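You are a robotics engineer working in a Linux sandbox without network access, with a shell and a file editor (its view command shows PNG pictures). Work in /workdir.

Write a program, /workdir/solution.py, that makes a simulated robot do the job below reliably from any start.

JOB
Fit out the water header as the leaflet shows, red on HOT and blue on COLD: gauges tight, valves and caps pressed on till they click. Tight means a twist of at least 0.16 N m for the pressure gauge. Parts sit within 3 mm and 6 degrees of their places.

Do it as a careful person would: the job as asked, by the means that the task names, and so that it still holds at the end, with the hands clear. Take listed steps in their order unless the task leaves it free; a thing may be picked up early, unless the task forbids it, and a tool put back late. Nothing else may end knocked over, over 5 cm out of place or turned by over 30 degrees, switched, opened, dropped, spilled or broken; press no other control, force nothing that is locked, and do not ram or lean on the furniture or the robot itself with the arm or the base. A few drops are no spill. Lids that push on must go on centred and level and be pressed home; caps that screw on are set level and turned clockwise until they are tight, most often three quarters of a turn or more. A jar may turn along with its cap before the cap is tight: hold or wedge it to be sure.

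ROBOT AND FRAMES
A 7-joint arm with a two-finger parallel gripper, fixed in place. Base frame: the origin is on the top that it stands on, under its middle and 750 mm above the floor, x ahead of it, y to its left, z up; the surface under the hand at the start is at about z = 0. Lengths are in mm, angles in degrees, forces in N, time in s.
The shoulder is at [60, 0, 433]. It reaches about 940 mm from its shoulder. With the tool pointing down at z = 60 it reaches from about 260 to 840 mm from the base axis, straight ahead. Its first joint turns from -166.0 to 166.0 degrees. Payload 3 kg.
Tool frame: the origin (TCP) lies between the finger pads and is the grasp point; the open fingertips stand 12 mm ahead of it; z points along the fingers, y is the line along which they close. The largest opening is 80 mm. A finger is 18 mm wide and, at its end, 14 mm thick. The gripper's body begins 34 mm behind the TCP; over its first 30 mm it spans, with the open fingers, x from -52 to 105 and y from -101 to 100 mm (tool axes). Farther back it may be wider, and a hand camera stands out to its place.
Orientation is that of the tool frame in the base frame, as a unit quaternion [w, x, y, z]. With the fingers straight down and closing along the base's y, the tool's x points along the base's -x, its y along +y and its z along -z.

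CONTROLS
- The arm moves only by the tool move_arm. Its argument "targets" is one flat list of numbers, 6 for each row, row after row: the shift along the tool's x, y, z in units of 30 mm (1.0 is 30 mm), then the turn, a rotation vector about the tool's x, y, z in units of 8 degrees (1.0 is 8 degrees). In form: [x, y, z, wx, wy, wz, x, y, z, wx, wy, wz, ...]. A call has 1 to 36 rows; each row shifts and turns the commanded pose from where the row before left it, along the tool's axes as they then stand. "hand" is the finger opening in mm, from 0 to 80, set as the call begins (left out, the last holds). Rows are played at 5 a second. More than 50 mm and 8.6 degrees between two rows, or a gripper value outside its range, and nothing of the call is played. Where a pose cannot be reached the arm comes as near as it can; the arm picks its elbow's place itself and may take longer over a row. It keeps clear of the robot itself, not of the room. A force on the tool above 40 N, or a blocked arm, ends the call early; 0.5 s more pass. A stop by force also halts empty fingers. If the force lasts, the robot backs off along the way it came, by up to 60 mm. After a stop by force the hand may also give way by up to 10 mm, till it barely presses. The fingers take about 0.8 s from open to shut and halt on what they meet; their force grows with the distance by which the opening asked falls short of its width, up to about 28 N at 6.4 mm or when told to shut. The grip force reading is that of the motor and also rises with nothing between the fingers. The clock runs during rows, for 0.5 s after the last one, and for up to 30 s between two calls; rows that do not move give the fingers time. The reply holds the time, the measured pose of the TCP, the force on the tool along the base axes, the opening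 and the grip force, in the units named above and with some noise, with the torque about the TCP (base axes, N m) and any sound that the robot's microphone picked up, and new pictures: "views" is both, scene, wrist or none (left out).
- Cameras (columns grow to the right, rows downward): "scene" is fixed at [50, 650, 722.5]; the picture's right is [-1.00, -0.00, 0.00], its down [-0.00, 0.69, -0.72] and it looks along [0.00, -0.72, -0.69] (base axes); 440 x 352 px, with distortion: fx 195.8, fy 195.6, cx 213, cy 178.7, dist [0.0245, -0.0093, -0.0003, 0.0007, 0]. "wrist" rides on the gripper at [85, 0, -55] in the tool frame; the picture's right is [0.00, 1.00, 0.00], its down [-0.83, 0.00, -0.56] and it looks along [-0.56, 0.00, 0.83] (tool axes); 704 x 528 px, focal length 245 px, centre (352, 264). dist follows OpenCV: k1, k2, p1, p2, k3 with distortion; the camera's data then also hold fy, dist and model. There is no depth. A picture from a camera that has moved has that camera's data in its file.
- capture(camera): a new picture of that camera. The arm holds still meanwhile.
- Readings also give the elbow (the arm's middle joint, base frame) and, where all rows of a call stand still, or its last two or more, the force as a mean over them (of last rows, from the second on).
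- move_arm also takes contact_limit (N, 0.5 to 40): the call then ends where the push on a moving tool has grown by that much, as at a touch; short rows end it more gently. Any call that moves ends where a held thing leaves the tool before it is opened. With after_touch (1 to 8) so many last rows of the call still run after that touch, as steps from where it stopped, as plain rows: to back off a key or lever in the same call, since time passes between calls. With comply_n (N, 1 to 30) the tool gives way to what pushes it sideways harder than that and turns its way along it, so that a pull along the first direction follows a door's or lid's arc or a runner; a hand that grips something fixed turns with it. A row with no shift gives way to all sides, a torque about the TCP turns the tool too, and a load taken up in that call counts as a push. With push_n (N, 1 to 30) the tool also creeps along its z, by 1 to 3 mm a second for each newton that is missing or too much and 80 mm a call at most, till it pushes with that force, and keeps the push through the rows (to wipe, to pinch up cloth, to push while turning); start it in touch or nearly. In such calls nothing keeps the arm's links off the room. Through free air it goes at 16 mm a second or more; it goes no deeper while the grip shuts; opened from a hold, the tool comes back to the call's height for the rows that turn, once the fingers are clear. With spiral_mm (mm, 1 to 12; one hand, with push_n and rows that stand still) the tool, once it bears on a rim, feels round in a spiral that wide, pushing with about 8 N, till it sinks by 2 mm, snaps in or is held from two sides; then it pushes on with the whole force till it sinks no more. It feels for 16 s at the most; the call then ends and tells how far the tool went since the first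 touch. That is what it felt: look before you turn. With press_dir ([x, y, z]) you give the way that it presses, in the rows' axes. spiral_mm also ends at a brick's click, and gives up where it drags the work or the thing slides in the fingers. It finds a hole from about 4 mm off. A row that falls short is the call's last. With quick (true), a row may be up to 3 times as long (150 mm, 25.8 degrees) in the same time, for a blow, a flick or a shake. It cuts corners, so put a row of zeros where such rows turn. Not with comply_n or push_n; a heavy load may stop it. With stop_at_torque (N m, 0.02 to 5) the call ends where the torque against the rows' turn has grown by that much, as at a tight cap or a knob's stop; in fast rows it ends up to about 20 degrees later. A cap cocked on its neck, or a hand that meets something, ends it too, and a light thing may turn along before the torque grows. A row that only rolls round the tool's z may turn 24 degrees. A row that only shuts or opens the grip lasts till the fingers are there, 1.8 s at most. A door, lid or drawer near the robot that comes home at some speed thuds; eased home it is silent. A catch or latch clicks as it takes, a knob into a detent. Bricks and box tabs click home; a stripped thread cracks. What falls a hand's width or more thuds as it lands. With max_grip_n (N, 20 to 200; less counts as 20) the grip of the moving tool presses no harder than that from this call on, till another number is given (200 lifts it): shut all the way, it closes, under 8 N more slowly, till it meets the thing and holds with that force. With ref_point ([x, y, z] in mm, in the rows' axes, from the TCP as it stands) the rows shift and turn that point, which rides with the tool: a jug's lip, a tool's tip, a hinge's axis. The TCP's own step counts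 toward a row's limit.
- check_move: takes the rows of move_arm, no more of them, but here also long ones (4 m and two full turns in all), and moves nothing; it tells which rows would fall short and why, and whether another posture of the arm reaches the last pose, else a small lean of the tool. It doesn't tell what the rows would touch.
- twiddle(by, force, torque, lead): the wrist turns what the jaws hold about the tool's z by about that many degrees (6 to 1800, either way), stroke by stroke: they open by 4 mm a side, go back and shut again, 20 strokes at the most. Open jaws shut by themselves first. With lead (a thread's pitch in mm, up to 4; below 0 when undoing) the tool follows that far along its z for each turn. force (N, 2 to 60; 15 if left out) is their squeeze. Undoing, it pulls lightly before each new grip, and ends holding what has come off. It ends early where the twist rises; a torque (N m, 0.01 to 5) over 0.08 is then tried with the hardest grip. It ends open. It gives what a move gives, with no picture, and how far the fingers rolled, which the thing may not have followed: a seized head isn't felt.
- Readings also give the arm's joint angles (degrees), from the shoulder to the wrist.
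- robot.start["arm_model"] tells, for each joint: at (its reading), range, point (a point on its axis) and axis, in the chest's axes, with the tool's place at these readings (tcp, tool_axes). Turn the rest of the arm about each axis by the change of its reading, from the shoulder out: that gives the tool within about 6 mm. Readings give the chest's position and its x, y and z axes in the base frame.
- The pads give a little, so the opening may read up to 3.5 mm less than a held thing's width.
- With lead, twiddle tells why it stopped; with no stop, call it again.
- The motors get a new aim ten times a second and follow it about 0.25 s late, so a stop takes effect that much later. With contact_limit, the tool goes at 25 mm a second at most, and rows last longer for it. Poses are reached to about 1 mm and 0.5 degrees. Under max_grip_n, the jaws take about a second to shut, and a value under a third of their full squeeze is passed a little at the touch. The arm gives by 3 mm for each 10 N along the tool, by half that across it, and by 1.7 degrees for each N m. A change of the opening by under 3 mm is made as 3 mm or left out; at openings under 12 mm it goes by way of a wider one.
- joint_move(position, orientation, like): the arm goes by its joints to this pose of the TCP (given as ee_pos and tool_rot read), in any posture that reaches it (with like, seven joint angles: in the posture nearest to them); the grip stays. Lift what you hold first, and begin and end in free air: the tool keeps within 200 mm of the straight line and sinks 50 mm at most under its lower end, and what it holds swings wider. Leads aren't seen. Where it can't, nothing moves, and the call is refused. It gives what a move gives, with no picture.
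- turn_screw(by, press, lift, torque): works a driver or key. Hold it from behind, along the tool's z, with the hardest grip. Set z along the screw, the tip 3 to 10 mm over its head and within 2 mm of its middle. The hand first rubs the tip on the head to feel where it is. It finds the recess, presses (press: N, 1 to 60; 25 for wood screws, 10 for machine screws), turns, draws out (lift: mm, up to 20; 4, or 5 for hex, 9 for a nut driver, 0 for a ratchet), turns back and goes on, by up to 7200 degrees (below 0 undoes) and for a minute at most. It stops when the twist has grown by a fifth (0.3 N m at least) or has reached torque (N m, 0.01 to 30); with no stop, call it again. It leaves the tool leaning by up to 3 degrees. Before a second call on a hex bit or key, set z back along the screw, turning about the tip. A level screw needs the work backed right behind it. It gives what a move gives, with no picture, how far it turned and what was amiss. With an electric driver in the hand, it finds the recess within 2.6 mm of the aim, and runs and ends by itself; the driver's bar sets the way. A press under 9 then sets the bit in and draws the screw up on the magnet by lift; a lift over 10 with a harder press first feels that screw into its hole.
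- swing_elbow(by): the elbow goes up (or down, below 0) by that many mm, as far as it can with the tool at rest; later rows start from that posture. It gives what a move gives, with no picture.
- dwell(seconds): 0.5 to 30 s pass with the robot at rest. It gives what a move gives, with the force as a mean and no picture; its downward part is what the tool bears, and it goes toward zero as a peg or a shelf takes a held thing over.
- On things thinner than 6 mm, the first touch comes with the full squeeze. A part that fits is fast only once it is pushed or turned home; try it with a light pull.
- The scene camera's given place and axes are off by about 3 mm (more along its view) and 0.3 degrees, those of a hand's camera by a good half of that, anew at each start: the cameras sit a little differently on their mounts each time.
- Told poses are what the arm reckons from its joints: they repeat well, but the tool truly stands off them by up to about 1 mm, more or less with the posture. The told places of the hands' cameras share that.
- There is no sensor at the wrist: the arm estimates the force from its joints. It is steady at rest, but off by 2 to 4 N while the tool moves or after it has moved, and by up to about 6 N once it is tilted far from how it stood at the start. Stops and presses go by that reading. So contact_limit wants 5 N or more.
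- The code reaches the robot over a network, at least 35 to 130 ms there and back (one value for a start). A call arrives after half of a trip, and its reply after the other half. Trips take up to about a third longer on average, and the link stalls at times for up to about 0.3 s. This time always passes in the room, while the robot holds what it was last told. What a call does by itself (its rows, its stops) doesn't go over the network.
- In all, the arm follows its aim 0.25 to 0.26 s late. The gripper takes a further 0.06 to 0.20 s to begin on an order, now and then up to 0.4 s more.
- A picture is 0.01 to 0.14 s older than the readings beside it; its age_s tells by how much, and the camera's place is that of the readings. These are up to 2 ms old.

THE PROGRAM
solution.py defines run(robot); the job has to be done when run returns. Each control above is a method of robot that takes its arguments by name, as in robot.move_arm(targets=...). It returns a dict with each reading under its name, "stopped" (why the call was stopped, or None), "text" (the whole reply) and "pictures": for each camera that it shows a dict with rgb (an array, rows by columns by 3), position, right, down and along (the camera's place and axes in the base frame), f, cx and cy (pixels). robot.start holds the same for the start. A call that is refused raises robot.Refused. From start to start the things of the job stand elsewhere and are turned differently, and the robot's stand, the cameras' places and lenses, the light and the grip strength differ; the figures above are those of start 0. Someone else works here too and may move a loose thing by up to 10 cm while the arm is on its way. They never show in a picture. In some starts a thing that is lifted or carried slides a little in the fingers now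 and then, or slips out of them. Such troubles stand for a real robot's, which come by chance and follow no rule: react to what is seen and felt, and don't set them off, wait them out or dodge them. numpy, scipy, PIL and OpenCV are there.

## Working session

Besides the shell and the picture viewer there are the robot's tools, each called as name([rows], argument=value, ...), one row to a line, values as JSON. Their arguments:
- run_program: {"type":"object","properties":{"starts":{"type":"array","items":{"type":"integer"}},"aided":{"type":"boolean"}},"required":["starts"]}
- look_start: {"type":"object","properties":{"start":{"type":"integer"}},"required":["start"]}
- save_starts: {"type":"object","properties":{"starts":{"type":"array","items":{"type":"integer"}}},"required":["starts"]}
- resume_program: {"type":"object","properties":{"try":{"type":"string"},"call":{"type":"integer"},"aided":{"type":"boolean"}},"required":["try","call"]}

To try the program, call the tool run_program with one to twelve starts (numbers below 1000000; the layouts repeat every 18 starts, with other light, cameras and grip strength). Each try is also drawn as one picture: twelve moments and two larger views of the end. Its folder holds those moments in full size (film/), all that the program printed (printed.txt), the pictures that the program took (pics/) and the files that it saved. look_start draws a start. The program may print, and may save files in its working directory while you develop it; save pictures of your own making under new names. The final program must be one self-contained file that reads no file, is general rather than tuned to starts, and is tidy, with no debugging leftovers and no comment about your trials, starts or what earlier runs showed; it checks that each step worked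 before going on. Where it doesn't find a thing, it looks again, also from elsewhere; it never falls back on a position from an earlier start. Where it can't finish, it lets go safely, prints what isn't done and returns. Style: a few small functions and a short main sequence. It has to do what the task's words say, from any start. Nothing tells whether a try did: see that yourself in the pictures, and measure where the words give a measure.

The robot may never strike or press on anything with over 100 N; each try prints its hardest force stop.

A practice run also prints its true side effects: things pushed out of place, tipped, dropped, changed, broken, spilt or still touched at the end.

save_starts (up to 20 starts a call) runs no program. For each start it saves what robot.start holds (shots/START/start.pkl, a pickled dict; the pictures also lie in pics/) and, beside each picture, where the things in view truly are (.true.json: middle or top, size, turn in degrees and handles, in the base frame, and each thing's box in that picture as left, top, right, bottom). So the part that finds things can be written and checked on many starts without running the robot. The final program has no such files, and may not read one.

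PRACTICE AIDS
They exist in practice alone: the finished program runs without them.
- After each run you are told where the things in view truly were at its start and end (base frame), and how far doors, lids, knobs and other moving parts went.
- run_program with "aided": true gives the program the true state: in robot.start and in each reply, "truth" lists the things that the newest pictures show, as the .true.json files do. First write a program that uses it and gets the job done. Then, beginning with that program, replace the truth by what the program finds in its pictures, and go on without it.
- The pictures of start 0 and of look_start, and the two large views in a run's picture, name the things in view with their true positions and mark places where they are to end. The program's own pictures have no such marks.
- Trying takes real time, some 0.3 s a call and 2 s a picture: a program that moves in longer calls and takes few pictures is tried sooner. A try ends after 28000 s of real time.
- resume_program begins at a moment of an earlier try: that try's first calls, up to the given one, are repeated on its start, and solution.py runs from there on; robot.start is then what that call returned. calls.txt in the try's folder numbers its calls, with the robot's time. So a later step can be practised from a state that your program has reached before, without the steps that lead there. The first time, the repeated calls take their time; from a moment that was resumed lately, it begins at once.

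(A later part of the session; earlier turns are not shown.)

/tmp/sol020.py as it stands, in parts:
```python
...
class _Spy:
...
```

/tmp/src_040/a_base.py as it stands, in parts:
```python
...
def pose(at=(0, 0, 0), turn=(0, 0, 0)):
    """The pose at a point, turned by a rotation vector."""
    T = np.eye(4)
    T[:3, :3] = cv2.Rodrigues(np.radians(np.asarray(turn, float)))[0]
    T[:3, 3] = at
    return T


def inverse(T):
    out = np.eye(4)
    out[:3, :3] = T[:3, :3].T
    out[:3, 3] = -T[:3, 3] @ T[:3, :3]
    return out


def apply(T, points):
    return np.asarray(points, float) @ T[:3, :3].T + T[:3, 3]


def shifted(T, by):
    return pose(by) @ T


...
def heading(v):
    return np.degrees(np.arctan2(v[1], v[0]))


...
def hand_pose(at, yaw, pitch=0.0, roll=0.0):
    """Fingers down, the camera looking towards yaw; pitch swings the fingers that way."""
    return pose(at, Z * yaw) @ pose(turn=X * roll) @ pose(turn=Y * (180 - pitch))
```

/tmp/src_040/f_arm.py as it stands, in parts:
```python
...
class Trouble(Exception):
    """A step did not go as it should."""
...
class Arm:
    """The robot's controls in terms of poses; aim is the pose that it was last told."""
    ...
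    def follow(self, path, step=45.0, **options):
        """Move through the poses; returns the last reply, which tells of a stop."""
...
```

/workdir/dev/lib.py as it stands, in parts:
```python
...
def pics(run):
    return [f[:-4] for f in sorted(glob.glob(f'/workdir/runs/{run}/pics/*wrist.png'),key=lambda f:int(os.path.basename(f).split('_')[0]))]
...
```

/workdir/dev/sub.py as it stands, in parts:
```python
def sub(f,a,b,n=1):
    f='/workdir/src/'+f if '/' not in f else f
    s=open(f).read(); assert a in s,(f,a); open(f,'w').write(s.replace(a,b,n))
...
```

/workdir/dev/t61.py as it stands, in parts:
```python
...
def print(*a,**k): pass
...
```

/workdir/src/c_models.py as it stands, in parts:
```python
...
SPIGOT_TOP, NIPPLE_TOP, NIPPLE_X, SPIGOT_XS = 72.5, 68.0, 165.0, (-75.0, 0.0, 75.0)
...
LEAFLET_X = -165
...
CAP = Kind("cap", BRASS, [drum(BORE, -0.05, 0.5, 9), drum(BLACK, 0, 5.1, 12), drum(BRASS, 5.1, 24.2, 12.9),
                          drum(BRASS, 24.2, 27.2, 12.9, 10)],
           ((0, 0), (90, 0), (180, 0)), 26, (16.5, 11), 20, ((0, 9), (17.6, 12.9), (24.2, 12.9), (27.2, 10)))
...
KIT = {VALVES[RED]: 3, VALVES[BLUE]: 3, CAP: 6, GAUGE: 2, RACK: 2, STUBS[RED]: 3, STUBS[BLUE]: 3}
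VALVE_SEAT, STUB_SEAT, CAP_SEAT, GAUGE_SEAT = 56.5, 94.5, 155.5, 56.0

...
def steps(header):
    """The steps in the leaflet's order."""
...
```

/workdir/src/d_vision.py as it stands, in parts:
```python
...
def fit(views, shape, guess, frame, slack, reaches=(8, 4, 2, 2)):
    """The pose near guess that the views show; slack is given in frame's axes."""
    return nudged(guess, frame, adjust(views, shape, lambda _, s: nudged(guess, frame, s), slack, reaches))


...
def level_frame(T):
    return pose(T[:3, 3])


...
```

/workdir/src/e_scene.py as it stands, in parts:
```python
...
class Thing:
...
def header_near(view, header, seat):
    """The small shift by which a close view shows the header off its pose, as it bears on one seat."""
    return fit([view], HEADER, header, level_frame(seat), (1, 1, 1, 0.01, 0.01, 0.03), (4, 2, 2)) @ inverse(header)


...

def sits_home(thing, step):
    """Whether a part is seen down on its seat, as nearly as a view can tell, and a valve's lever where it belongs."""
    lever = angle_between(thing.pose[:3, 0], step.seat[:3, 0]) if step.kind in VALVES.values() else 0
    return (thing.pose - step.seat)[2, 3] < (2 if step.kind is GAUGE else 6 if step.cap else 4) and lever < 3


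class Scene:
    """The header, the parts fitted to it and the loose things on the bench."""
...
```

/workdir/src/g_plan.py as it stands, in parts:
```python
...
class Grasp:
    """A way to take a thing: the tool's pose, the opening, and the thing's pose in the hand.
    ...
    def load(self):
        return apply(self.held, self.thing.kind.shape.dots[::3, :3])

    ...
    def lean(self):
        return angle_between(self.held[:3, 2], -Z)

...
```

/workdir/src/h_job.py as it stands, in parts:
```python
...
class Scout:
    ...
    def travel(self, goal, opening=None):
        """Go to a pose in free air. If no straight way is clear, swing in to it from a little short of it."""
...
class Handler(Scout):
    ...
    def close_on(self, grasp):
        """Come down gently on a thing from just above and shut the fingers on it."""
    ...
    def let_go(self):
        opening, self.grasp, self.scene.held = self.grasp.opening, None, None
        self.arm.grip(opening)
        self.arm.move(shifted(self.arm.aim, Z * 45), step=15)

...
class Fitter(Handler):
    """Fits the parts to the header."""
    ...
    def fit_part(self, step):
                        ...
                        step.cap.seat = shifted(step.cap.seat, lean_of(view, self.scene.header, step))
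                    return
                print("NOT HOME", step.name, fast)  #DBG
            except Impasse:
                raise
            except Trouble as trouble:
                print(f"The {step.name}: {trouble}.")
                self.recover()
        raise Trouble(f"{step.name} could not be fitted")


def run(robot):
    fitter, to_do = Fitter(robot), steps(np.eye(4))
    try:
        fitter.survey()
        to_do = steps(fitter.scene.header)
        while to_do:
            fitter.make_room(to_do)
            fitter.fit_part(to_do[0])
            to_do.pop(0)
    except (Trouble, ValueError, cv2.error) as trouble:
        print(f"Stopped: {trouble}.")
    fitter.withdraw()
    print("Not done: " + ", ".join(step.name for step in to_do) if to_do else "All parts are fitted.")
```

```bash
cd /workdir; python3 - <<'E'
exec(open('/workdir/dev/sub.py').read())
sub('e_scene.py','''def sits_home(thing, step):''','''def offset_of(view, header, seat):
    """How far a fitted cap stands aside from its place, as a view from above shows it."""
    seat = header_near(view, header, seat) @ seat
    return (fit([view], CAP.shape, seat, level_frame(seat), (2, 2, 0.3, 0.3, 0.3, 0.1)) - seat)[:3, 3] * [1, 1, 0]


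def sits_home(thing, step):''')
sub('c_models.py','56.5, 94.5, 155.5, 56.0','56.5, 94.5, 156.0, 56.0')
sub('h_job.py','''        raise Trouble(f"{step.name} could not be fitted")
''','''        raise Trouble(f"{step.name} could not be fitted")

    def nudge(self, cap, by):
        """Shift a fitted cap sideways, and with it the stub and the valve below."""
        grasp = Grasp(cap, CAP.holds[0], heading(self.scene.header[:, 1]), 0)
        self.travel(shifted(grasp.tool, Z * 50), grasp.opening)
        self.close_on(grasp)
        try:
            self.arm.follow([shifted(self.arm.aim, by)], step=1)
        finally:
            self.let_go()

    def straighten(self):
        """The fitted parts have some play. Look down on the caps and set upright the outlets that lean."""
        header = self.scene.header
        seats = [step.seat for step in steps(header) if step.kind is CAP]
        for most in (1.8, 2.0, 2.2, 2.5):
            self.travel(header @ hand_pose((0, 68, 265), 90, -15), 80)
            view = self.look()
            print("OFFSETS", [(offset_of(view, header, seat) @ header[:3, :3])[:2].round(1).tolist() for seat in seats])  #DBG
            leaning = [(seat, by) for seat in seats if np.linalg.norm(by := offset_of(view, header, seat)) > most]
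            if not leaning:
                return
            for seat, by in leaning:
                with contextlib.suppress(Trouble):
                    self.nudge(Thing(CAP, shifted(seat, by)), -by)
''')
sub('h_job.py','''            to_do.pop(0)
''','''            to_do.pop(0)
        fitter.straighten()
''')
E
cat > dev/exp_lean.py <<'E'

def run(robot):
    import glob
    best=None
    for d in glob.glob('/workdir/runs/04[01]_*'):
        P=pickle.load(open(d+'/pics.pkl','rb'))[-1]; e=abs(P['joints']-robot.start['joint angles']).max()
        if best is None or e<best[0]: best=e,P,d
    P=best[1]; K={k.name:k for k in KIT}
    f=Fitter.__new__(Fitter); f.arm=Arm(_Spy(robot)); _F[0]=f; f.arm.readings.setdefault('wrist_force',[0,0,0])
    f.grasp,f.strays,f.failed,f.weighed,f.parked=None,[],[],[],[]; f.grey,f.mount=P['grey'],P['mount']
    H=P['header']; HINV[0]=inverse(H); f.scene=Scene(H,H@pose((LEAFLET_X,120,0))); arm=f.arm
    f.scene.fitted=[Thing(K[a],T) for a,T in P['fitted']]
    look=f.look
    def spy():
        v=look(); tr=arm.readings['truth']; h=apply(inverse(H),[t['centre'] for t in tr]); off=h-np.c_[np.round(h[:,0]/75)*75,np.sign(h[:,1])*42,0*h[:,0]]
        print('TRUTH  ',[next((o[:2].round(1).tolist() for a,o in zip(h-off,off) if abs(o[2]-170)<2 and a[0]==x and a[1]==y),None) for y in (42,-42) for x in SPIGOT_XS],'valves',off[abs(off[:,2]-85)<2,:2].mean(0))
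        return v
    f.look=spy; f.straighten()
E
./build.sh dev/resume.py dev/exp_lean.py
```

```text
1941 solution.py
```

resume_program(try="041_start3010", call=930, aided=true)

```text
start 3010: the program ran to its end; ended at 1601 s after 39 calls; force stops 0; side effects: none; picture: runs/044_start3010/film.png
truly, at the start (base frame, mm): red pipe stub middle [392.0, 214.0, 45.0], turned -49.0 degrees; red pipe stub middle [359.0, 252.0, 45.0], turned -49.0 degrees; red pipe stub middle [326.0, 290.0, 45.0], turned -49.0 degrees; blue pipe stub middle [754.0, -78.0, 45.0], turned -38.0 degrees; blue pipe stub middle [793.0, -109.0, 45.0], turned -38.0 degrees; blue pipe stub middle [833.0, -139.0, 45.0], turned -38.0 degrees; red valve middle [328.0, -121.0, 11.0], turned 24.0 degrees; test cap middle [537.0, -58.0, 14.0], turned 34.0 degrees; red valve middle [154.0, 398.0, 11.0], turned 143.0 degrees; test cap middle [267.0, 58.0, 14.0], turned -7.0 degrees; red valve middle [388.0, 342.0, 11.0], turned 4.0 degrees; test cap middle [285.0, 133.0, 14.0], turned 9.0 degrees; blue valve middle [628.0, -211.0, 11.0], turned 58.0 degrees; test cap middle [495.0, -25.0, 14.0], turned -101.0 degrees; blue valve middle [684.0, -158.0, 11.0], turned 151.0 degrees; test cap middle [603.0, -371.0, 14.0], turned 171.0 degrees
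truly, at the end (base frame, mm): red pipe stub middle [501.0, 182.0, 134.0], turned 14.0 degrees; red pipe stub middle [605.0, 76.0, 134.0], turned 166.0 degrees; red pipe stub middle [553.0, 129.0, 134.0], turned 180.0 degrees; blue pipe stub middle [440.0, 122.0, 134.0], turned -137.0 degrees; blue pipe stub middle [494.0, 70.0, 134.0], turned -45.0 degrees; blue pipe stub middle [546.0, 17.0, 134.0], turned 46.0 degrees; red valve middle [549.0, 125.0, 85.0], turned -45.0 degrees; test cap middle [547.0, 17.0, 170.0], turned 83.0 degrees; red valve middle [496.0, 178.0, 85.0], turned -44.0 degrees; test cap middle [604.0, 76.0, 170.0], turned -134.0 degrees; red valve middle [602.0, 72.0, 85.0], turned -46.0 degrees; test cap middle [553.0, 129.0, 170.0], turned -6.0 degrees; blue valve middle [436.0, 118.0, 85.0], turned -46.0 degrees; test cap middle [495.0, 70.0, 170.0], turned -49.0 degrees; blue valve middle [543.0, 12.0, 85.0], turned -44.0 degrees; test cap middle [501.0, 182.0, 170.0], turned -96.0 degrees
TRUTH   [[0.7, -0.1], [0.6, 1.2], [1.3, 3.3], None, [0.5, 0.4], [1.2, 1.0]] valves [ 0.14 -6.34]
OFFSETS [[1.2, 0.9], [1.4, 2.0], [1.4, 4.0], [1.2, 2.1], [0.9, 0.8], [1.7, 1.4]]
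TRUTH   [[0.7, -0.1], [-0.1, -0.9], [-1.6, -2.4], None, [0.5, 0.4], [-0.2, -0.4]] valves [ 0.   -6.76]
OFFSETS [[1.2, 0.9], [0.2, -0.2], [-0.5, -1.4], [-0.1, -1.2], [0.9, 0.8], [-0.1, 0.4]]
```

resume_program(try="041_start3016", call=785, aided=true)

```text
start 3016: the program ran to its end; ended at 1450 s after 55 calls; force stops 0; side effects: none; picture: runs/045_start3016/film.png
truly, at the start (base frame, mm): red pipe stub middle [427.0, 281.0, 45.0], turned -81.0 degrees; red pipe stub middle [420.0, 331.0, 45.0], turned -81.0 degrees; red pipe stub middle [412.0, 380.0, 45.0], turned -81.0 degrees; blue pipe stub middle [360.0, -189.0, 45.0], turned -95.0 degrees; blue pipe stub middle [355.0, -238.0, 45.0], turned -95.0 degrees; red valve middle [230.0, 412.0, 11.0], turned -12.0 degrees; test cap middle [367.0, 481.0, 14.0], turned 77.0 degrees; red valve middle [517.0, 511.0, 11.0], turned -92.0 degrees; test cap middle [284.0, 83.0, 14.0], turned -63.0 degrees; red valve middle [509.0, 288.0, 11.0], turned 79.0 degrees; test cap middle [259.0, 537.0, 14.0], turned 159.0 degrees; blue valve middle [105.0, -281.0, 11.0], turned 66.0 degrees; test cap middle [495.0, -183.0, 14.0], turned -88.0 degrees; blue valve middle [484.0, -380.0, 11.0], turned 80.0 degrees; test cap middle [287.0, -3.0, 14.0], turned 54.0 degrees; blue valve middle [436.0, -496.0, 11.0], turned 70.0 degrees
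truly, at the end (base frame, mm): red pipe stub middle [481.0, 25.0, 134.0], turned 180.0 degrees; red pipe stub middle [481.0, 175.0, 134.0], turned 90.0 degrees; red pipe stub middle [481.0, 100.0, 134.0], turned 91.0 degrees; blue pipe stub middle [397.0, 25.0, 134.0], turned -26.0 degrees; blue pipe stub middle [398.0, 100.0, 134.0], turned -136.0 degrees; blue pipe stub middle [398.0, 175.0, 134.0], turned -136.0 degrees; red valve middle [476.0, 100.0, 85.0], turned -90.0 degrees; test cap middle [398.0, 175.0, 170.0], turned 79.0 degrees; red valve middle [476.0, 175.0, 85.0], turned -90.0 degrees; test cap middle [481.0, 175.0, 170.0], turned -101.0 degrees; red valve middle [476.0, 25.0, 85.0], turned -90.0 degrees; test cap middle [481.0, 25.0, 170.0], turned 52.0 degrees; blue valve middle [392.0, 175.0, 85.0], turned -90.0 degrees; test cap middle [398.0, 101.0, 170.0], turned 178.0 degrees; blue valve middle [392.0, 100.0, 85.0], turned -91.0 degrees; test cap middle [397.0, 26.0, 170.0], turned -70.0 degrees
TRUTH   [[0.0, 2.7], None, [1.0, 1.8], [0.1, 1.7], [0.1, 1.8], [-0.9, 1.8]] valves [ 0.05 -5.44]
OFFSETS [[-0.2, 3.7], [0.6, 2.1], [1.2, 2.3], [0.4, 1.9], [0.5, 1.9], [-0.7, 2.4]]
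TRUTH   [[0.0, -1.3], None, [0.0, -1.2], [0.1, -0.3], [-0.9, -0.2], [-0.9, -1.2]] valves [ 0.05 -6.24]
OFFSETS [[0.3, -1.0], [-0.1, -0.5], [0.1, -0.8], [0.3, -0.3], [-0.1, -0.0], [-0.1, -1.0]]
```

```bash
cd /workdir; ls; ls src dev; cat build.sh; wc -l src/*
```

```text
__pycache__
build.sh
dev
pics
runs
shots
solution.py
src
start0
view
dev:
bad1.pkl
bad2.pkl
base.py
calib.pkl
chaos.py
chaos2.py
collect.py
dbg.py
ev.py
exp1.py
exp2.py
exp3.py
exp4.py
exp5.py
exp6.py
exp7.py
exp8.py
exp9.py
exp_common.py
exp_lean.py
g.py
leaf0.pkl
leaf1.pkl
leaf10.pkl
leaf11.pkl
leaf12.pkl
leaf13.pkl
leaf14.pkl
leaf15.pkl
leaf16.pkl
leaf17.pkl
leaf2.pkl
leaf3.pkl
leaf4.pkl
leaf5.pkl
leaf6.pkl
leaf7.pkl
leaf8.pkl
leaf9.pkl
lib.py
models.py
mont.py
resume.py
shapefit.py
sheet.py
sub.py
t1.py
t10.py
t11.py
t12.py
t13.py
t14.py
t15.py
t16.py
t17.py
t18.py
t19.py
t2.py
t20.py
t21.py
t22.py
t23.py
t24.py
t25.py
t3.py
t30.py
t31.py
t32.py
t33.py
t34.py
t35.py
t36.py
t37.py
t38.py
t39.py
t4.py
t40.py
t41.py
t42.py
t43.py
t44.py
t45.py
t46.py
t47.py
t48.py
t49.py
t5.py
t50.py
t51.py
t52.py
t53.py
t54.py
t55.py
t56.py
t57.py
t58.py
t59.py
t6.py
t60.py
t61.py
t62.py
t63.py
t64.py
t65.py
t66.py
t67.py
t68.py
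t69.py
t7.py
t70.py
t8.py
t80.py
t81.py
t82.py
t83.py
t84.py
t85.py
t86.py
t87.py
t88.py
t89.py
t9.py
t90.py
t91.py
t92.py
t93.py
t94.py
t95.py
t96.py
t97.py
t98.py
things0.pkl
things1.pkl
things10.pkl
things11.pkl
things12.pkl
things13.pkl
things14.pkl
things15.pkl
things16.pkl
things17.pkl
things2.pkl
things3.pkl
things4.pkl
things5.pkl
things6.pkl
things7.pkl
things8.pkl
things9.pkl

src:
a_base.py
b_shapes.py
c_models.py
d_vision.py
e_scene.py
f_arm.py
g_plan.py
h_job.py
#!/bin/bash
cd /workdir
if [ "$1" = final ]; then cat src/*.py | grep -v '#DBG' > solution.py; else cat src/*.py dev/dbg.py "$@" > solution.py; fi
python3 -m py_compile solution.py && wc -l solution.py
   85 src/a_base.py
  110 src/b_shapes.py
   97 src/c_models.py
  304 src/d_vision.py
  325 src/e_scene.py
  182 src/f_arm.py
  292 src/g_plan.py
  484 src/h_job.py
 1879 total
```

```bash
cd /workdir; cat src/h_job.py
```

```text
# ---------------------------------------------------------------- looking about

class Scout:
    """Moves the hand about the bench and keeps the scene up to date. While it holds a part, grasp tells how."""

    def __init__(self, robot):
        self.arm, self.scene, self.grasp, self.strays = Arm(robot), None, None, []
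        self.grey, self.mount = grey_of([robot.start["pictures"]["wrist"]]), np.eye(4)

    def planner(self, without=(), coming=()):
        return Planner(self.arm.chain, self.scene, without, coming)

    def look(self):
        return View(self.arm.picture(), self.arm.gap, self.grey, self.mount)

    def rise(self, by):
        """Straight up, as far as the arm can."""
        self.arm.follow([shifted(self.arm.aim, Z * by)])

    def travel(self, goal, opening=None):
        """Go to a pose in free air. If no straight way is clear, swing in to it from a little short of it."""
        try:
            self.cross(goal, opening)
        except NoWay:
            shoulder = self.arm.chain.shoulder
            back = wrapped(heading(self.arm.aim[:3, 3] - shoulder) - heading(goal[:3, 3] - shoulder))
            print("VIA", back)  #DBG
            self.cross(nudged(goal, pose(shoulder), (0, 0, max(0, 300 - goal[2, 3]), 0, 0, np.clip(back / 2, -30, 30))), opening)
            self.cross(goal, opening)

    def cross(self, goal, opening):
        """Up, across and down to a pose in free air, in the posture that was planned; higher after each knock."""
        arm, planner, gap = self.arm, self.planner(), max(self.arm.gap, opening or 0)
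        load, least = (self.grasp.load, ABOVE_PARTS) if self.grasp else ([0 * Z], ABOVE_RACKS)
        for _ in range(3):
            up, over, joints = planner.route(arm.aim, arm.joints, goal, gap, load, least + 80 * arm.knocks)
            if alike(up, arm.aim, 1, 1):
                break
            arm.lift(up)
        if opening and abs(opening - arm.gap) > 3:
            arm.grip(opening)
        if abs(joints - arm.joints).max() > 12:
            arm.reach(over, joints)
            arm.move(goal)
        else:
            arm.move(over, over, goal)

    def overview(self, bearing, radius, height):
        """A picture from high above."""
        tool = hand_pose(self.arm.chain.shoulder + towards(bearing) * radius + Z * height, bearing, -15)
        with contextlib.suppress(Trouble):
            self.arm.reach(tool, self.arm.chain.solve([tool])[0][0])
        return self.arm.picture()

    def spot_header(self):
        """The header's rough pose, seen from so high up that the hand is clear of what stands beside the bench."""
        pictures = []
        self.rise(ABOVE_ROOM - self.arm.aim[2, 3])
        for radius, bearing in itertools.product((450, 510, 390), (0, -45, 45, 90)):
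            pictures.append(self.overview(bearing, radius, ABOVE_ROOM))
            self.grey = grey_of(pictures)
            header = find_header([View(picture, self.arm.gap, self.grey) for picture in pictures[-4:]])
            if header is not None:
                return header
        raise Trouble("the header was not found")

    def sweep(self, header, radius=450):
        """Views from an arc around the robot that ends short of the bench's left end."""
        along, to_end = heading(header[:, 0]), BENCH_X[0] + 80 - apply(inverse(header), self.arm.chain.shoulder)[0]
        arc = np.clip([along - 5, along + np.degrees(np.arccos(np.clip(to_end / radius, -1, 1)))], -150, 112)
        pictures = [self.overview(bearing, radius, 400) for bearing in np.linspace(*arc, 6)]
        self.grey = grey_of(pictures)
        return [View(picture, self.arm.gap, self.grey) for picture in pictures]

    def survey(self):
        """Find the header, measure the camera's mount on it, and find the parts."""
        self.arm.grip(80)
        header = self.spot_header()
        views = self.sweep(header)
        header = header if (closer := find_header(views)) is None else closer
        self.scene = Scene(header, find_leaflet(views, header))
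        for yaw in (180, 90, 0):
            with contextlib.suppress(Trouble):
                self.travel(header @ hand_pose((50, 0, 170), yaw))
                views.append(self.look())
        header, self.mount = calibrate(views, header)
        for view in views:
            view.set_mount(self.mount)
        self.scene = Scene(header, find_leaflet(views, header))
        for x in (380, -290):
            with contextlib.suppress(Trouble):
                views.append(self.look_down(apply(header, (x, -60, 0)), heading(header[:, 1])))
        self.scene.update(views)
        self.search(lambda: not any(map(self.scene.missing, KIT)), apply(header, -Y * 250), turns=[90])

    def look_down(self, spot, yaw):
        """A view of the bench around a spot, as nearly towards yaw as the arm allows."""
        outward = spot * [1, 1, 0] - self.arm.chain.shoulder
        spot = self.arm.chain.shoulder + unit(outward) * np.clip(np.linalg.norm(outward), 300, 680)
        turns = np.arange(-180, 180, 30)
        tools = [hand_pose(spot + Z * 270, yaw + turn, -10) for turn in turns]
        self.travel(tools[np.argmin(self.planner().costs(tools, 80) + abs(turns) / 30)], 80)
        return self.look()

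    def search(self, content, near, within=np.inf, turns=(90, 210, 330)):
        """Look over the bench, from a point outward and then from other sides, until content."""
        spots = apply(self.scene.header, [(x, y, 0) for x in range(-400, 600, 225) for y in (0, -190, -400)])
        spots = [near, *spots[np.linalg.norm(spots - self.arm.chain.shoulder, axis=1) < 900]]
        for turn, spot in itertools.product(turns, sorted(spots, key=lambda spot: np.linalg.norm(spot - near))):
            if not content() and np.linalg.norm(spot - near) < within:
                with contextlib.suppress(Trouble):
                    self.scene.update([self.look_down(spot, heading(self.scene.header[:, 0]) + turn)])

    def round_up(self):
        """Seek what has got away, since it may be in the hand's way."""
        while self.strays:
            stray, place = self.strays.pop()
            self.search(lambda: not self.scene.missing(stray), place * [1, 1, 0], 220, (90, 250))

    def find(self, kind):
        """The loose parts of a kind."""
        def found():
            return [thing for thing in self.scene.loose if thing.kind is kind]

        self.round_up()
        self.search(found, self.arm.aim[:3, 3] * [1, 1, 0])
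        if not found():
            raise Impasse(f"no {kind.name} was found")
        return found()


# ---------------------------------------------------------------- taking and setting down

class Handler(Scout):
    """Takes loose parts and sets them down."""

    def __init__(self, robot):
        super().__init__(robot)
        self.failed, self.weighed, self.parked = [], [], []

    def failures(self, tool):
        """How often the hand has been sent to about this pose in vain."""
        return sum(alike(tool, other, 10, 20) for other in self.failed)

    def options(self, thing, seat=None, without=(), coming=()):
        """Ways to take a thing, as (cost, grasp, whether it can go straight to the seat)."""
        planner, found = self.planner([thing, *without], coming), []
        to_stand = thing.tilt < 110 and any(np.linalg.norm(thing.centre - spot) < 40 for spot in self.parked)
        for grasp in grasps(planner, thing, to_stand):
            if found and grasp.cost > min(option[0] for option in found):
                break
            cost = grasp.cost + 6 * self.failures(grasp.tool)
            if seat is not None and grasp.fit_for_seating:
                found.append((cost + grasp.lean / 10 + seating(planner, grasp, seat)[0], grasp, True))
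            down = letting_go(grasp)[0]
            found.append((cost + 5 + down + 20 * (to_stand and down >= 5), grasp, False))
        return sorted((option for option in found if option[0] < NEVER), key=lambda option: option[0])

    def close_on(self, grasp):
        """Come down gently on a thing from just above and shut the fingers on it."""
        arm = self.arm
        arm.move(shifted(grasp.tool, Z * 50))
        if arm.follow([grasp.tool], step=5, contact_limit=8)["stopped"]:
            arm.follow([grasp.tool], step=2, contact_limit=8)
        if not alike(arm.pose, grasp.tool, 3, 3) or not -3.5 < arm.grip(0) - grasp.width < 2.5:
            arm.grip(grasp.opening)
            raise Trouble(f"the fingers did not get hold of the {grasp.thing.kind.name}")
        grasp.held = shifted(grasp.held, (inverse(arm.pose) @ grasp.tool)[:3, 3] * [1, 0, 1])
        self.grasp, self.scene.held = grasp, grasp.thing

    def take(self, grasp):
        """Look again from close by and take the thing; False if it is no longer as it was."""
        hold, yaw, *way = grasp.way
        self.failed.append(grasp.tool)
        self.travel(shifted(grasp.tool, Z * 65), grasp.opening)
        thing = self.scene.recheck(self.look(), grasp.thing)
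        if thing is None:
            print("MOVED", grasp.thing.kind.name, grasp.thing.centre)  #DBG
            self.strays.append((grasp.thing.kind, grasp.thing.centre))
            return False
        if not thing.on_end:
            yaw += heading(thing.pose[:, 2]) - heading(grasp.thing.pose[:, 2])
        grasp = Grasp(thing, hold, yaw, *way)
        if grasp.cost + self.planner([thing]).costs([grasp.tool], grasp.opening)[0] == NEVER:
            return False
        self.close_on(grasp)
        self.failed.pop()
        self.scene.loose.remove(thing)
        self.arm.move(shifted(self.arm.aim, Z * 30), step=10)
        if path := self.planner().inward(self.arm.aim, self.arm.gap, grasp.load):
            print("   inward", path[-1][:3, 3] - path[0][:3, 3])  #DBG
            self.arm.move(*path)
        return True

    def holds_part(self):
        return self.grasp is not None and abs(self.arm.gap - self.grasp.width) < 6

    def look_at_held(self):
        """A view past the held part, from which its pose in the fingers is brought up to date."""
        view, kind = self.look(), self.scene.held.kind
        if not self.holds_part():
            raise Trouble(f"the {kind.name} is no longer in the fingers")
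        self.grasp.held = find_in_hand(view, kind, self.grasp.held)
        view.hide(kind.shape, view.tool @ self.grasp.held)
        return view

    def let_go(self):
        opening, self.grasp, self.scene.held = self.grasp.opening, None, None
        self.arm.grip(opening)
        self.arm.move(shifted(self.arm.aim, Z * 45), step=15)

    def set_down(self):
        """Set the held part down in a free place, upright where that can be."""
        arm, kind, planned = self.arm, self.scene.held.kind, None
        while planned is None or not alike(planned, self.grasp.held, 3, 3):
            planned, tool = self.grasp.held, landing(self.planner(), self.grasp)
            self.travel(shifted(tool, Z * 25))
            self.look_at_held()
        arm.follow([shifted(tool, -Z * 5)], step=3, contact_limit=5)
        self.scene.loose.append(come_to_rest(Thing(kind, arm.pose @ self.grasp.held)))
        self.weighed.append(self.scene.loose[-1])
        self.parked.append(self.scene.loose[-1].centre)
        self.let_go()

    def in_the_way(self, things):
        """The parts that keep the hand from these things."""
        for thing in things:
            parts = [other for other in self.scene.loose if other is not thing and other.kind is not RACK]
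            for _, grasp, _ in self.options(thing, without=parts)[:1]:
                yield from (part for part in parts if hand_room([grasp.tool], grasp.opening, part.points).min() < 4)

    def push_out(self, thing):
        """With the shut fingers, push a part out of a cramped place, if that can be to where the hand can take it."""
        arm, ways = self.arm, [way for way in pushes(self.planner([thing]), thing) if not self.failures(way[0])]
        if not ways:
            raise Trouble(f"the hand cannot get at the {thing.kind.name}")
        freeing = (way for way in ways[:40] if self.options(Thing(thing.kind, shifted(thing.pose, way[1])), None, [thing]))
        tool, by = next(freeing, ways[0])
        print("PUSH", thing.kind.name, apply(inverse(self.scene.header), thing.centre), by @ self.scene.header[:3, :3], len(ways))  #DBG
        self.failed.append(tool)
        self.travel(shifted(tool, Z * 65), 60)
        self.strays.append((thing.kind, thing.centre + by))
        if seen := self.scene.recheck(self.look(), thing):
            self.scene.loose.remove(seen)
            tool = shifted(tool, (seen.centre - thing.centre) * [1, 1, 0])
            arm.grip(0)
            arm.follow([tool, tool, shifted(tool, by)], step=5, contact_limit=8)
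            self.rise(65)

    def clear_away(self, *things):
        """Move one of these parts to a free place; if the hand cannot get at any, one that is in the way."""
        for part in itertools.chain(things, self.in_the_way(things)):
            for _, grasp, _ in self.options(part)[:1]:
                print("clear", part.kind.name, apply(inverse(self.scene.header), part.centre), grasp.way)  #DBG
                if self.take(grasp):
                    self.set_down()
                return
        self.push_out(things[0])

    def shut_in(self, thing, coming):
        """Whether a part is out of the hand's reach, or will be much harder to take once the coming ones are fitted."""
        def cost(extra):
            return min((option[0] for option in self.options(thing, coming=extra)), default=NEVER)

        later = cost(coming)
        return later > 14 and later >= cost(()) + 3

    def make_room(self, to_do):
        """Move away the loose parts that would be shut in by the time that their turn comes."""
        tries = 8
        while tries and (thing := next((thing for thing in self.scene.loose if thing not in self.weighed), None)):
            turn = max((n for n, step in enumerate(to_do) if step.kind is thing.kind), default=0)
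            near = np.linalg.norm(thing.centre - self.scene.header[:3, 3]) < 330
            if not (turn and near and self.shut_in(thing, [Thing(step.kind, step.seat) for step in to_do[:turn]])):
                self.weighed.append(thing)
                continue
            tries -= 1
            try:
                self.clear_away(thing)
            except Trouble as trouble:
                print(f"Making room: {trouble}.")
                self.weighed.append(thing)
                self.recover()
            self.round_up()

    def fetch(self, step):
        """Get a part into the hand, held so that it can go on its seat."""
        for _ in range(16):
            things = self.find(step.kind)
            options = [option for thing in things for option in self.options(thing, step.seat)]
            if not options:
                self.clear_away(*things)
                continue
            cost, grasp, ready = min(options, key=lambda option: option[0])
            print("take", step.name, apply(inverse(self.scene.header), grasp.thing.centre), round(grasp.thing.tilt), np.round(grasp.way), round(cost, 1), ready)  #DBG
            if self.take(grasp):
                if ready:
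                    return
                self.set_down()
        raise Impasse(f"no {step.kind.name} could be brought upright into the hand")

    def recover(self):
        """After a mishap: get the hand clear, and set down what it still holds or note where that was lost."""
        for _ in range(4):
            with contextlib.suppress(Trouble):
                self.rise(40)
                if self.holds_part():
                    self.set_down()
                elif self.grasp:
                    self.strays.append((self.scene.held.kind, self.arm.aim[:3, 3]))
                self.grasp = self.scene.held = None
                return
        raise Trouble("the arm could not be brought clear")

    def withdraw(self):
        """Leave the hand empty and clear. A part for which no free place was found is put down right below."""
        with contextlib.suppress(Trouble):
            self.recover()
        with contextlib.suppress(Trouble):
            if self.holds_part():
                self.arm.follow([shifted(self.arm.aim, -Z * self.arm.aim[2, 3])], step=4, contact_limit=5)
                self.let_go()
            self.rise(80)


# ---------------------------------------------------------------- fitting

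class Fitter(Handler):
    """Fits the parts to the header."""

    def foot(self):
        return (self.arm.pose @ self.grasp.held)[2, 3]

    def aim_at(self, step):
        """Bring the held part over the mouth of its seat; returns the tool's pose with the part seated."""
        arm, above, planned = self.arm, Z * (step.mouth - step.seat[2, 3]), None
        while planned is None or not alike(planned, self.grasp.held, 3, 4):
            planned, (cost, tool) = self.grasp.held, seating(self.planner(), self.grasp, step.seat)
            if cost == NEVER or not self.grasp.fit_for_seating:
                raise Trouble(f"the {step.kind.name} sits askew in the fingers")
            self.travel(shifted(tool, above + Z * 30))
            arm.move(shifted(tool, above + Z * 16))
            view = self.look_at_held()
        foot = apply(header_near(view, self.scene.header, step.seat), step.seat[:3, 3])
        print("   site", foot - step.seat[:3, 3])  #DBG
        if step.kind is not GAUGE:
            tool = tool @ planned @ inverse(self.grasp.held)
        return shifted(tool, foot - (tool @ self.grasp.held)[:3, 3])

    def put_on(self, step):
        """Start the held part on its seat. If it meets the rim, look again, and try farther and nearer, where
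        the camera is least sure. Feel round only on the header itself, since a valve or a stub would give way."""
        arm = self.arm
        for attempt, farther in enumerate((0, 0, 1.5, -1.5, 3, -3)):
            tool = self.aim_at(step)
            tried = shifted(tool, -farther * unit(tool[:3, 0] * [1, 1, 0]))
            arm.move(shifted(tried, Z * (step.mouth - step.seat[2, 3] + 8)))
            arm.follow([tried], step=2, contact_limit=7)
            if self.foot() > step.entered and attempt and step.kind in (GAUGE, *VALVES.values()):
                arm.call("move_arm", targets=[0.0] * 12, push_n=9, spiral_mm=5, press_dir=(-tool[2, :3]).tolist())
            print("   foot", self.foot(), "mouth", step.mouth, "seat", step.seat[2, 3])  #DBG
            if self.foot() < step.entered:
                return tool
        raise Trouble(f"the {step.kind.name} did not go on")

    def press(self, step, tool):
        """Push the held part down, harder bit by bit, until it clicks or bears the full push; True if it is home."""
        arm, clicks = self.arm, step.kind not in STUBS.values()
        for _ in range(14):
            by = (tool - arm.pose)[:3, 3] * [0.7, 0.7, 0] - Z * (3 if arm.force < 12 else 2)
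            if "snap" in arm.heard or arm.bear_on(by) > (29 if clicks else 11):
                break
        print("   pressed", self.foot(), arm.heard, arm.force)  #DBG
        home = "snap" in arm.heard or self.foot() < step.seat[2, 3] + 2.5
        arm.follow([shifted(tool, Z * (arm.pose - tool)[2, 3])])
        self.let_go()
        return home

    def screw(self):
        """Turn the held gauge until the twist has risen to what counts as tight."""
        for _ in range(5):
            reply = self.arm.call("twiddle", by=720, force=15, lead=1.5, torque=0.25)
            tight = "twist" in (reply["stopped"] or "")
            if tight:
                break
        print("   screwed", self.foot(), tight)  #DBG
        self.grasp.opening = 79
        self.let_go()
        return tight

    def inspect(self, step):
        """A view of the step's seat, and the part that stands on it, home or not, if there is one."""
        view = self.look()
        self.scene.explain([view])
        return view, find_on_seat(view, step)

    def retake(self, step):
        """Take hold of a part that stands on its seat already; returns the tool's pose with it seated, or None."""
        front = heading(self.scene.header[:, 1])
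        self.travel(hand_pose(apply(step.seat, Z * (step.kind.length + 50)), front), step.kind.width + 18)
        _, thing = self.inspect(step)
        if thing is None:
            return None
        front += wrapped(heading(thing.pose[:, 0]) - heading(step.seat[:, 0])) * (step.kind in VALVES.values())
        grasp = Grasp(thing, step.kind.holds[0], front, 0)
        self.close_on(grasp)
        tool = seating(self.planner(), grasp, step.seat)[1] if step.kind in VALVES.values() else grasp.tool
        self.arm.move(shifted(tool, Z * (self.arm.aim - tool)[2, 3]))
        return tool

    def fit_part(self, step):
        """Do one step and see that the part sits as it should. One that does not is pushed or turned once more,
        and if that fails too, taken off and started anew."""
        arm, fast, tries_on_seat = self.arm, False, 0
        arm.knocks, self.failed, self.scene.refuted = 0, [], []
        for attempt in range(9):
            try:
                at_seat = attempt and np.linalg.norm((arm.aim - step.seat)[:2, 3]) < 60
                tool = self.retake(step) if at_seat else None
                if tool is None:
                    self.fetch(step)
                arm.heard = ""
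                if tool is None or (tries_on_seat > 1 and not fast):
                    fast, tries_on_seat = False, 0
                    tool = self.put_on(step)
                tries_on_seat += 1
                fast |= self.screw() if step.kind is GAUGE else self.press(step, tool)
                view, thing = self.inspect(step)
                if thing: print("   seen", step.name, (inverse(step.seat) @ thing.pose)[:3, 3], turn_between(step.seat, thing.pose))  #DBG
                if fast and thing and sits_home(thing, step):
                    self.scene.fitted.append(Thing(step.kind, step.seat))
                    if step.cap:
                        step.cap.seat = shifted(step.cap.seat, lean_of(view, self.scene.header, step))
                    return
                print("NOT HOME", step.name, fast)  #DBG
            except Impasse:
                raise
            except Trouble as trouble:
                print(f"The {step.name}: {trouble}.")
                self.recover()
        raise Trouble(f"{step.name} could not be fitted")

    def nudge(self, cap, by):
        """Shift a fitted cap sideways, and with it the stub and the valve below."""
        grasp = Grasp(cap, CAP.holds[0], heading(self.scene.header[:, 1]), 0)
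        self.travel(shifted(grasp.tool, Z * 50), grasp.opening)
        self.close_on(grasp)
        try:
            self.arm.follow([shifted(self.arm.aim, by)], step=1)
        finally:
            self.let_go()

    def straighten(self):
        """The fitted parts have some play. Look down on the caps and set upright the outlets that lean."""
        header = self.scene.header
        seats = [step.seat for step in steps(header) if step.kind is CAP]
        for most in (1.8, 2.0, 2.2, 2.5):
            self.travel(header @ hand_pose((0, 68, 265), 90, -15), 80)
            view = self.look()
            print("OFFSETS", [(offset_of(view, header, seat) @ header[:3, :3])[:2].round(1).tolist() for seat in seats])  #DBG
            leaning = [(seat, by) for seat in seats if np.linalg.norm(by := offset_of(view, header, seat)) > most]
            if not leaning:
                return
            for seat, by in leaning:
                with contextlib.suppress(Trouble):
                    self.nudge(Thing(CAP, shifted(seat, by)), -by)


def run(robot):
    fitter, to_do = Fitter(robot), steps(np.eye(4))
    try:
        fitter.survey()
        to_do = steps(fitter.scene.header)
        while to_do:
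            fitter.make_room(to_do)
            fitter.fit_part(to_do[0])
            to_do.pop(0)
        fitter.straighten()
    except (Trouble, ValueError, cv2.error) as trouble:
        print(f"Stopped: {trouble}.")
    fitter.withdraw()
    print("Not done: " + ", ".join(step.name for step in to_do) if to_do else "All parts are fitted.")
```

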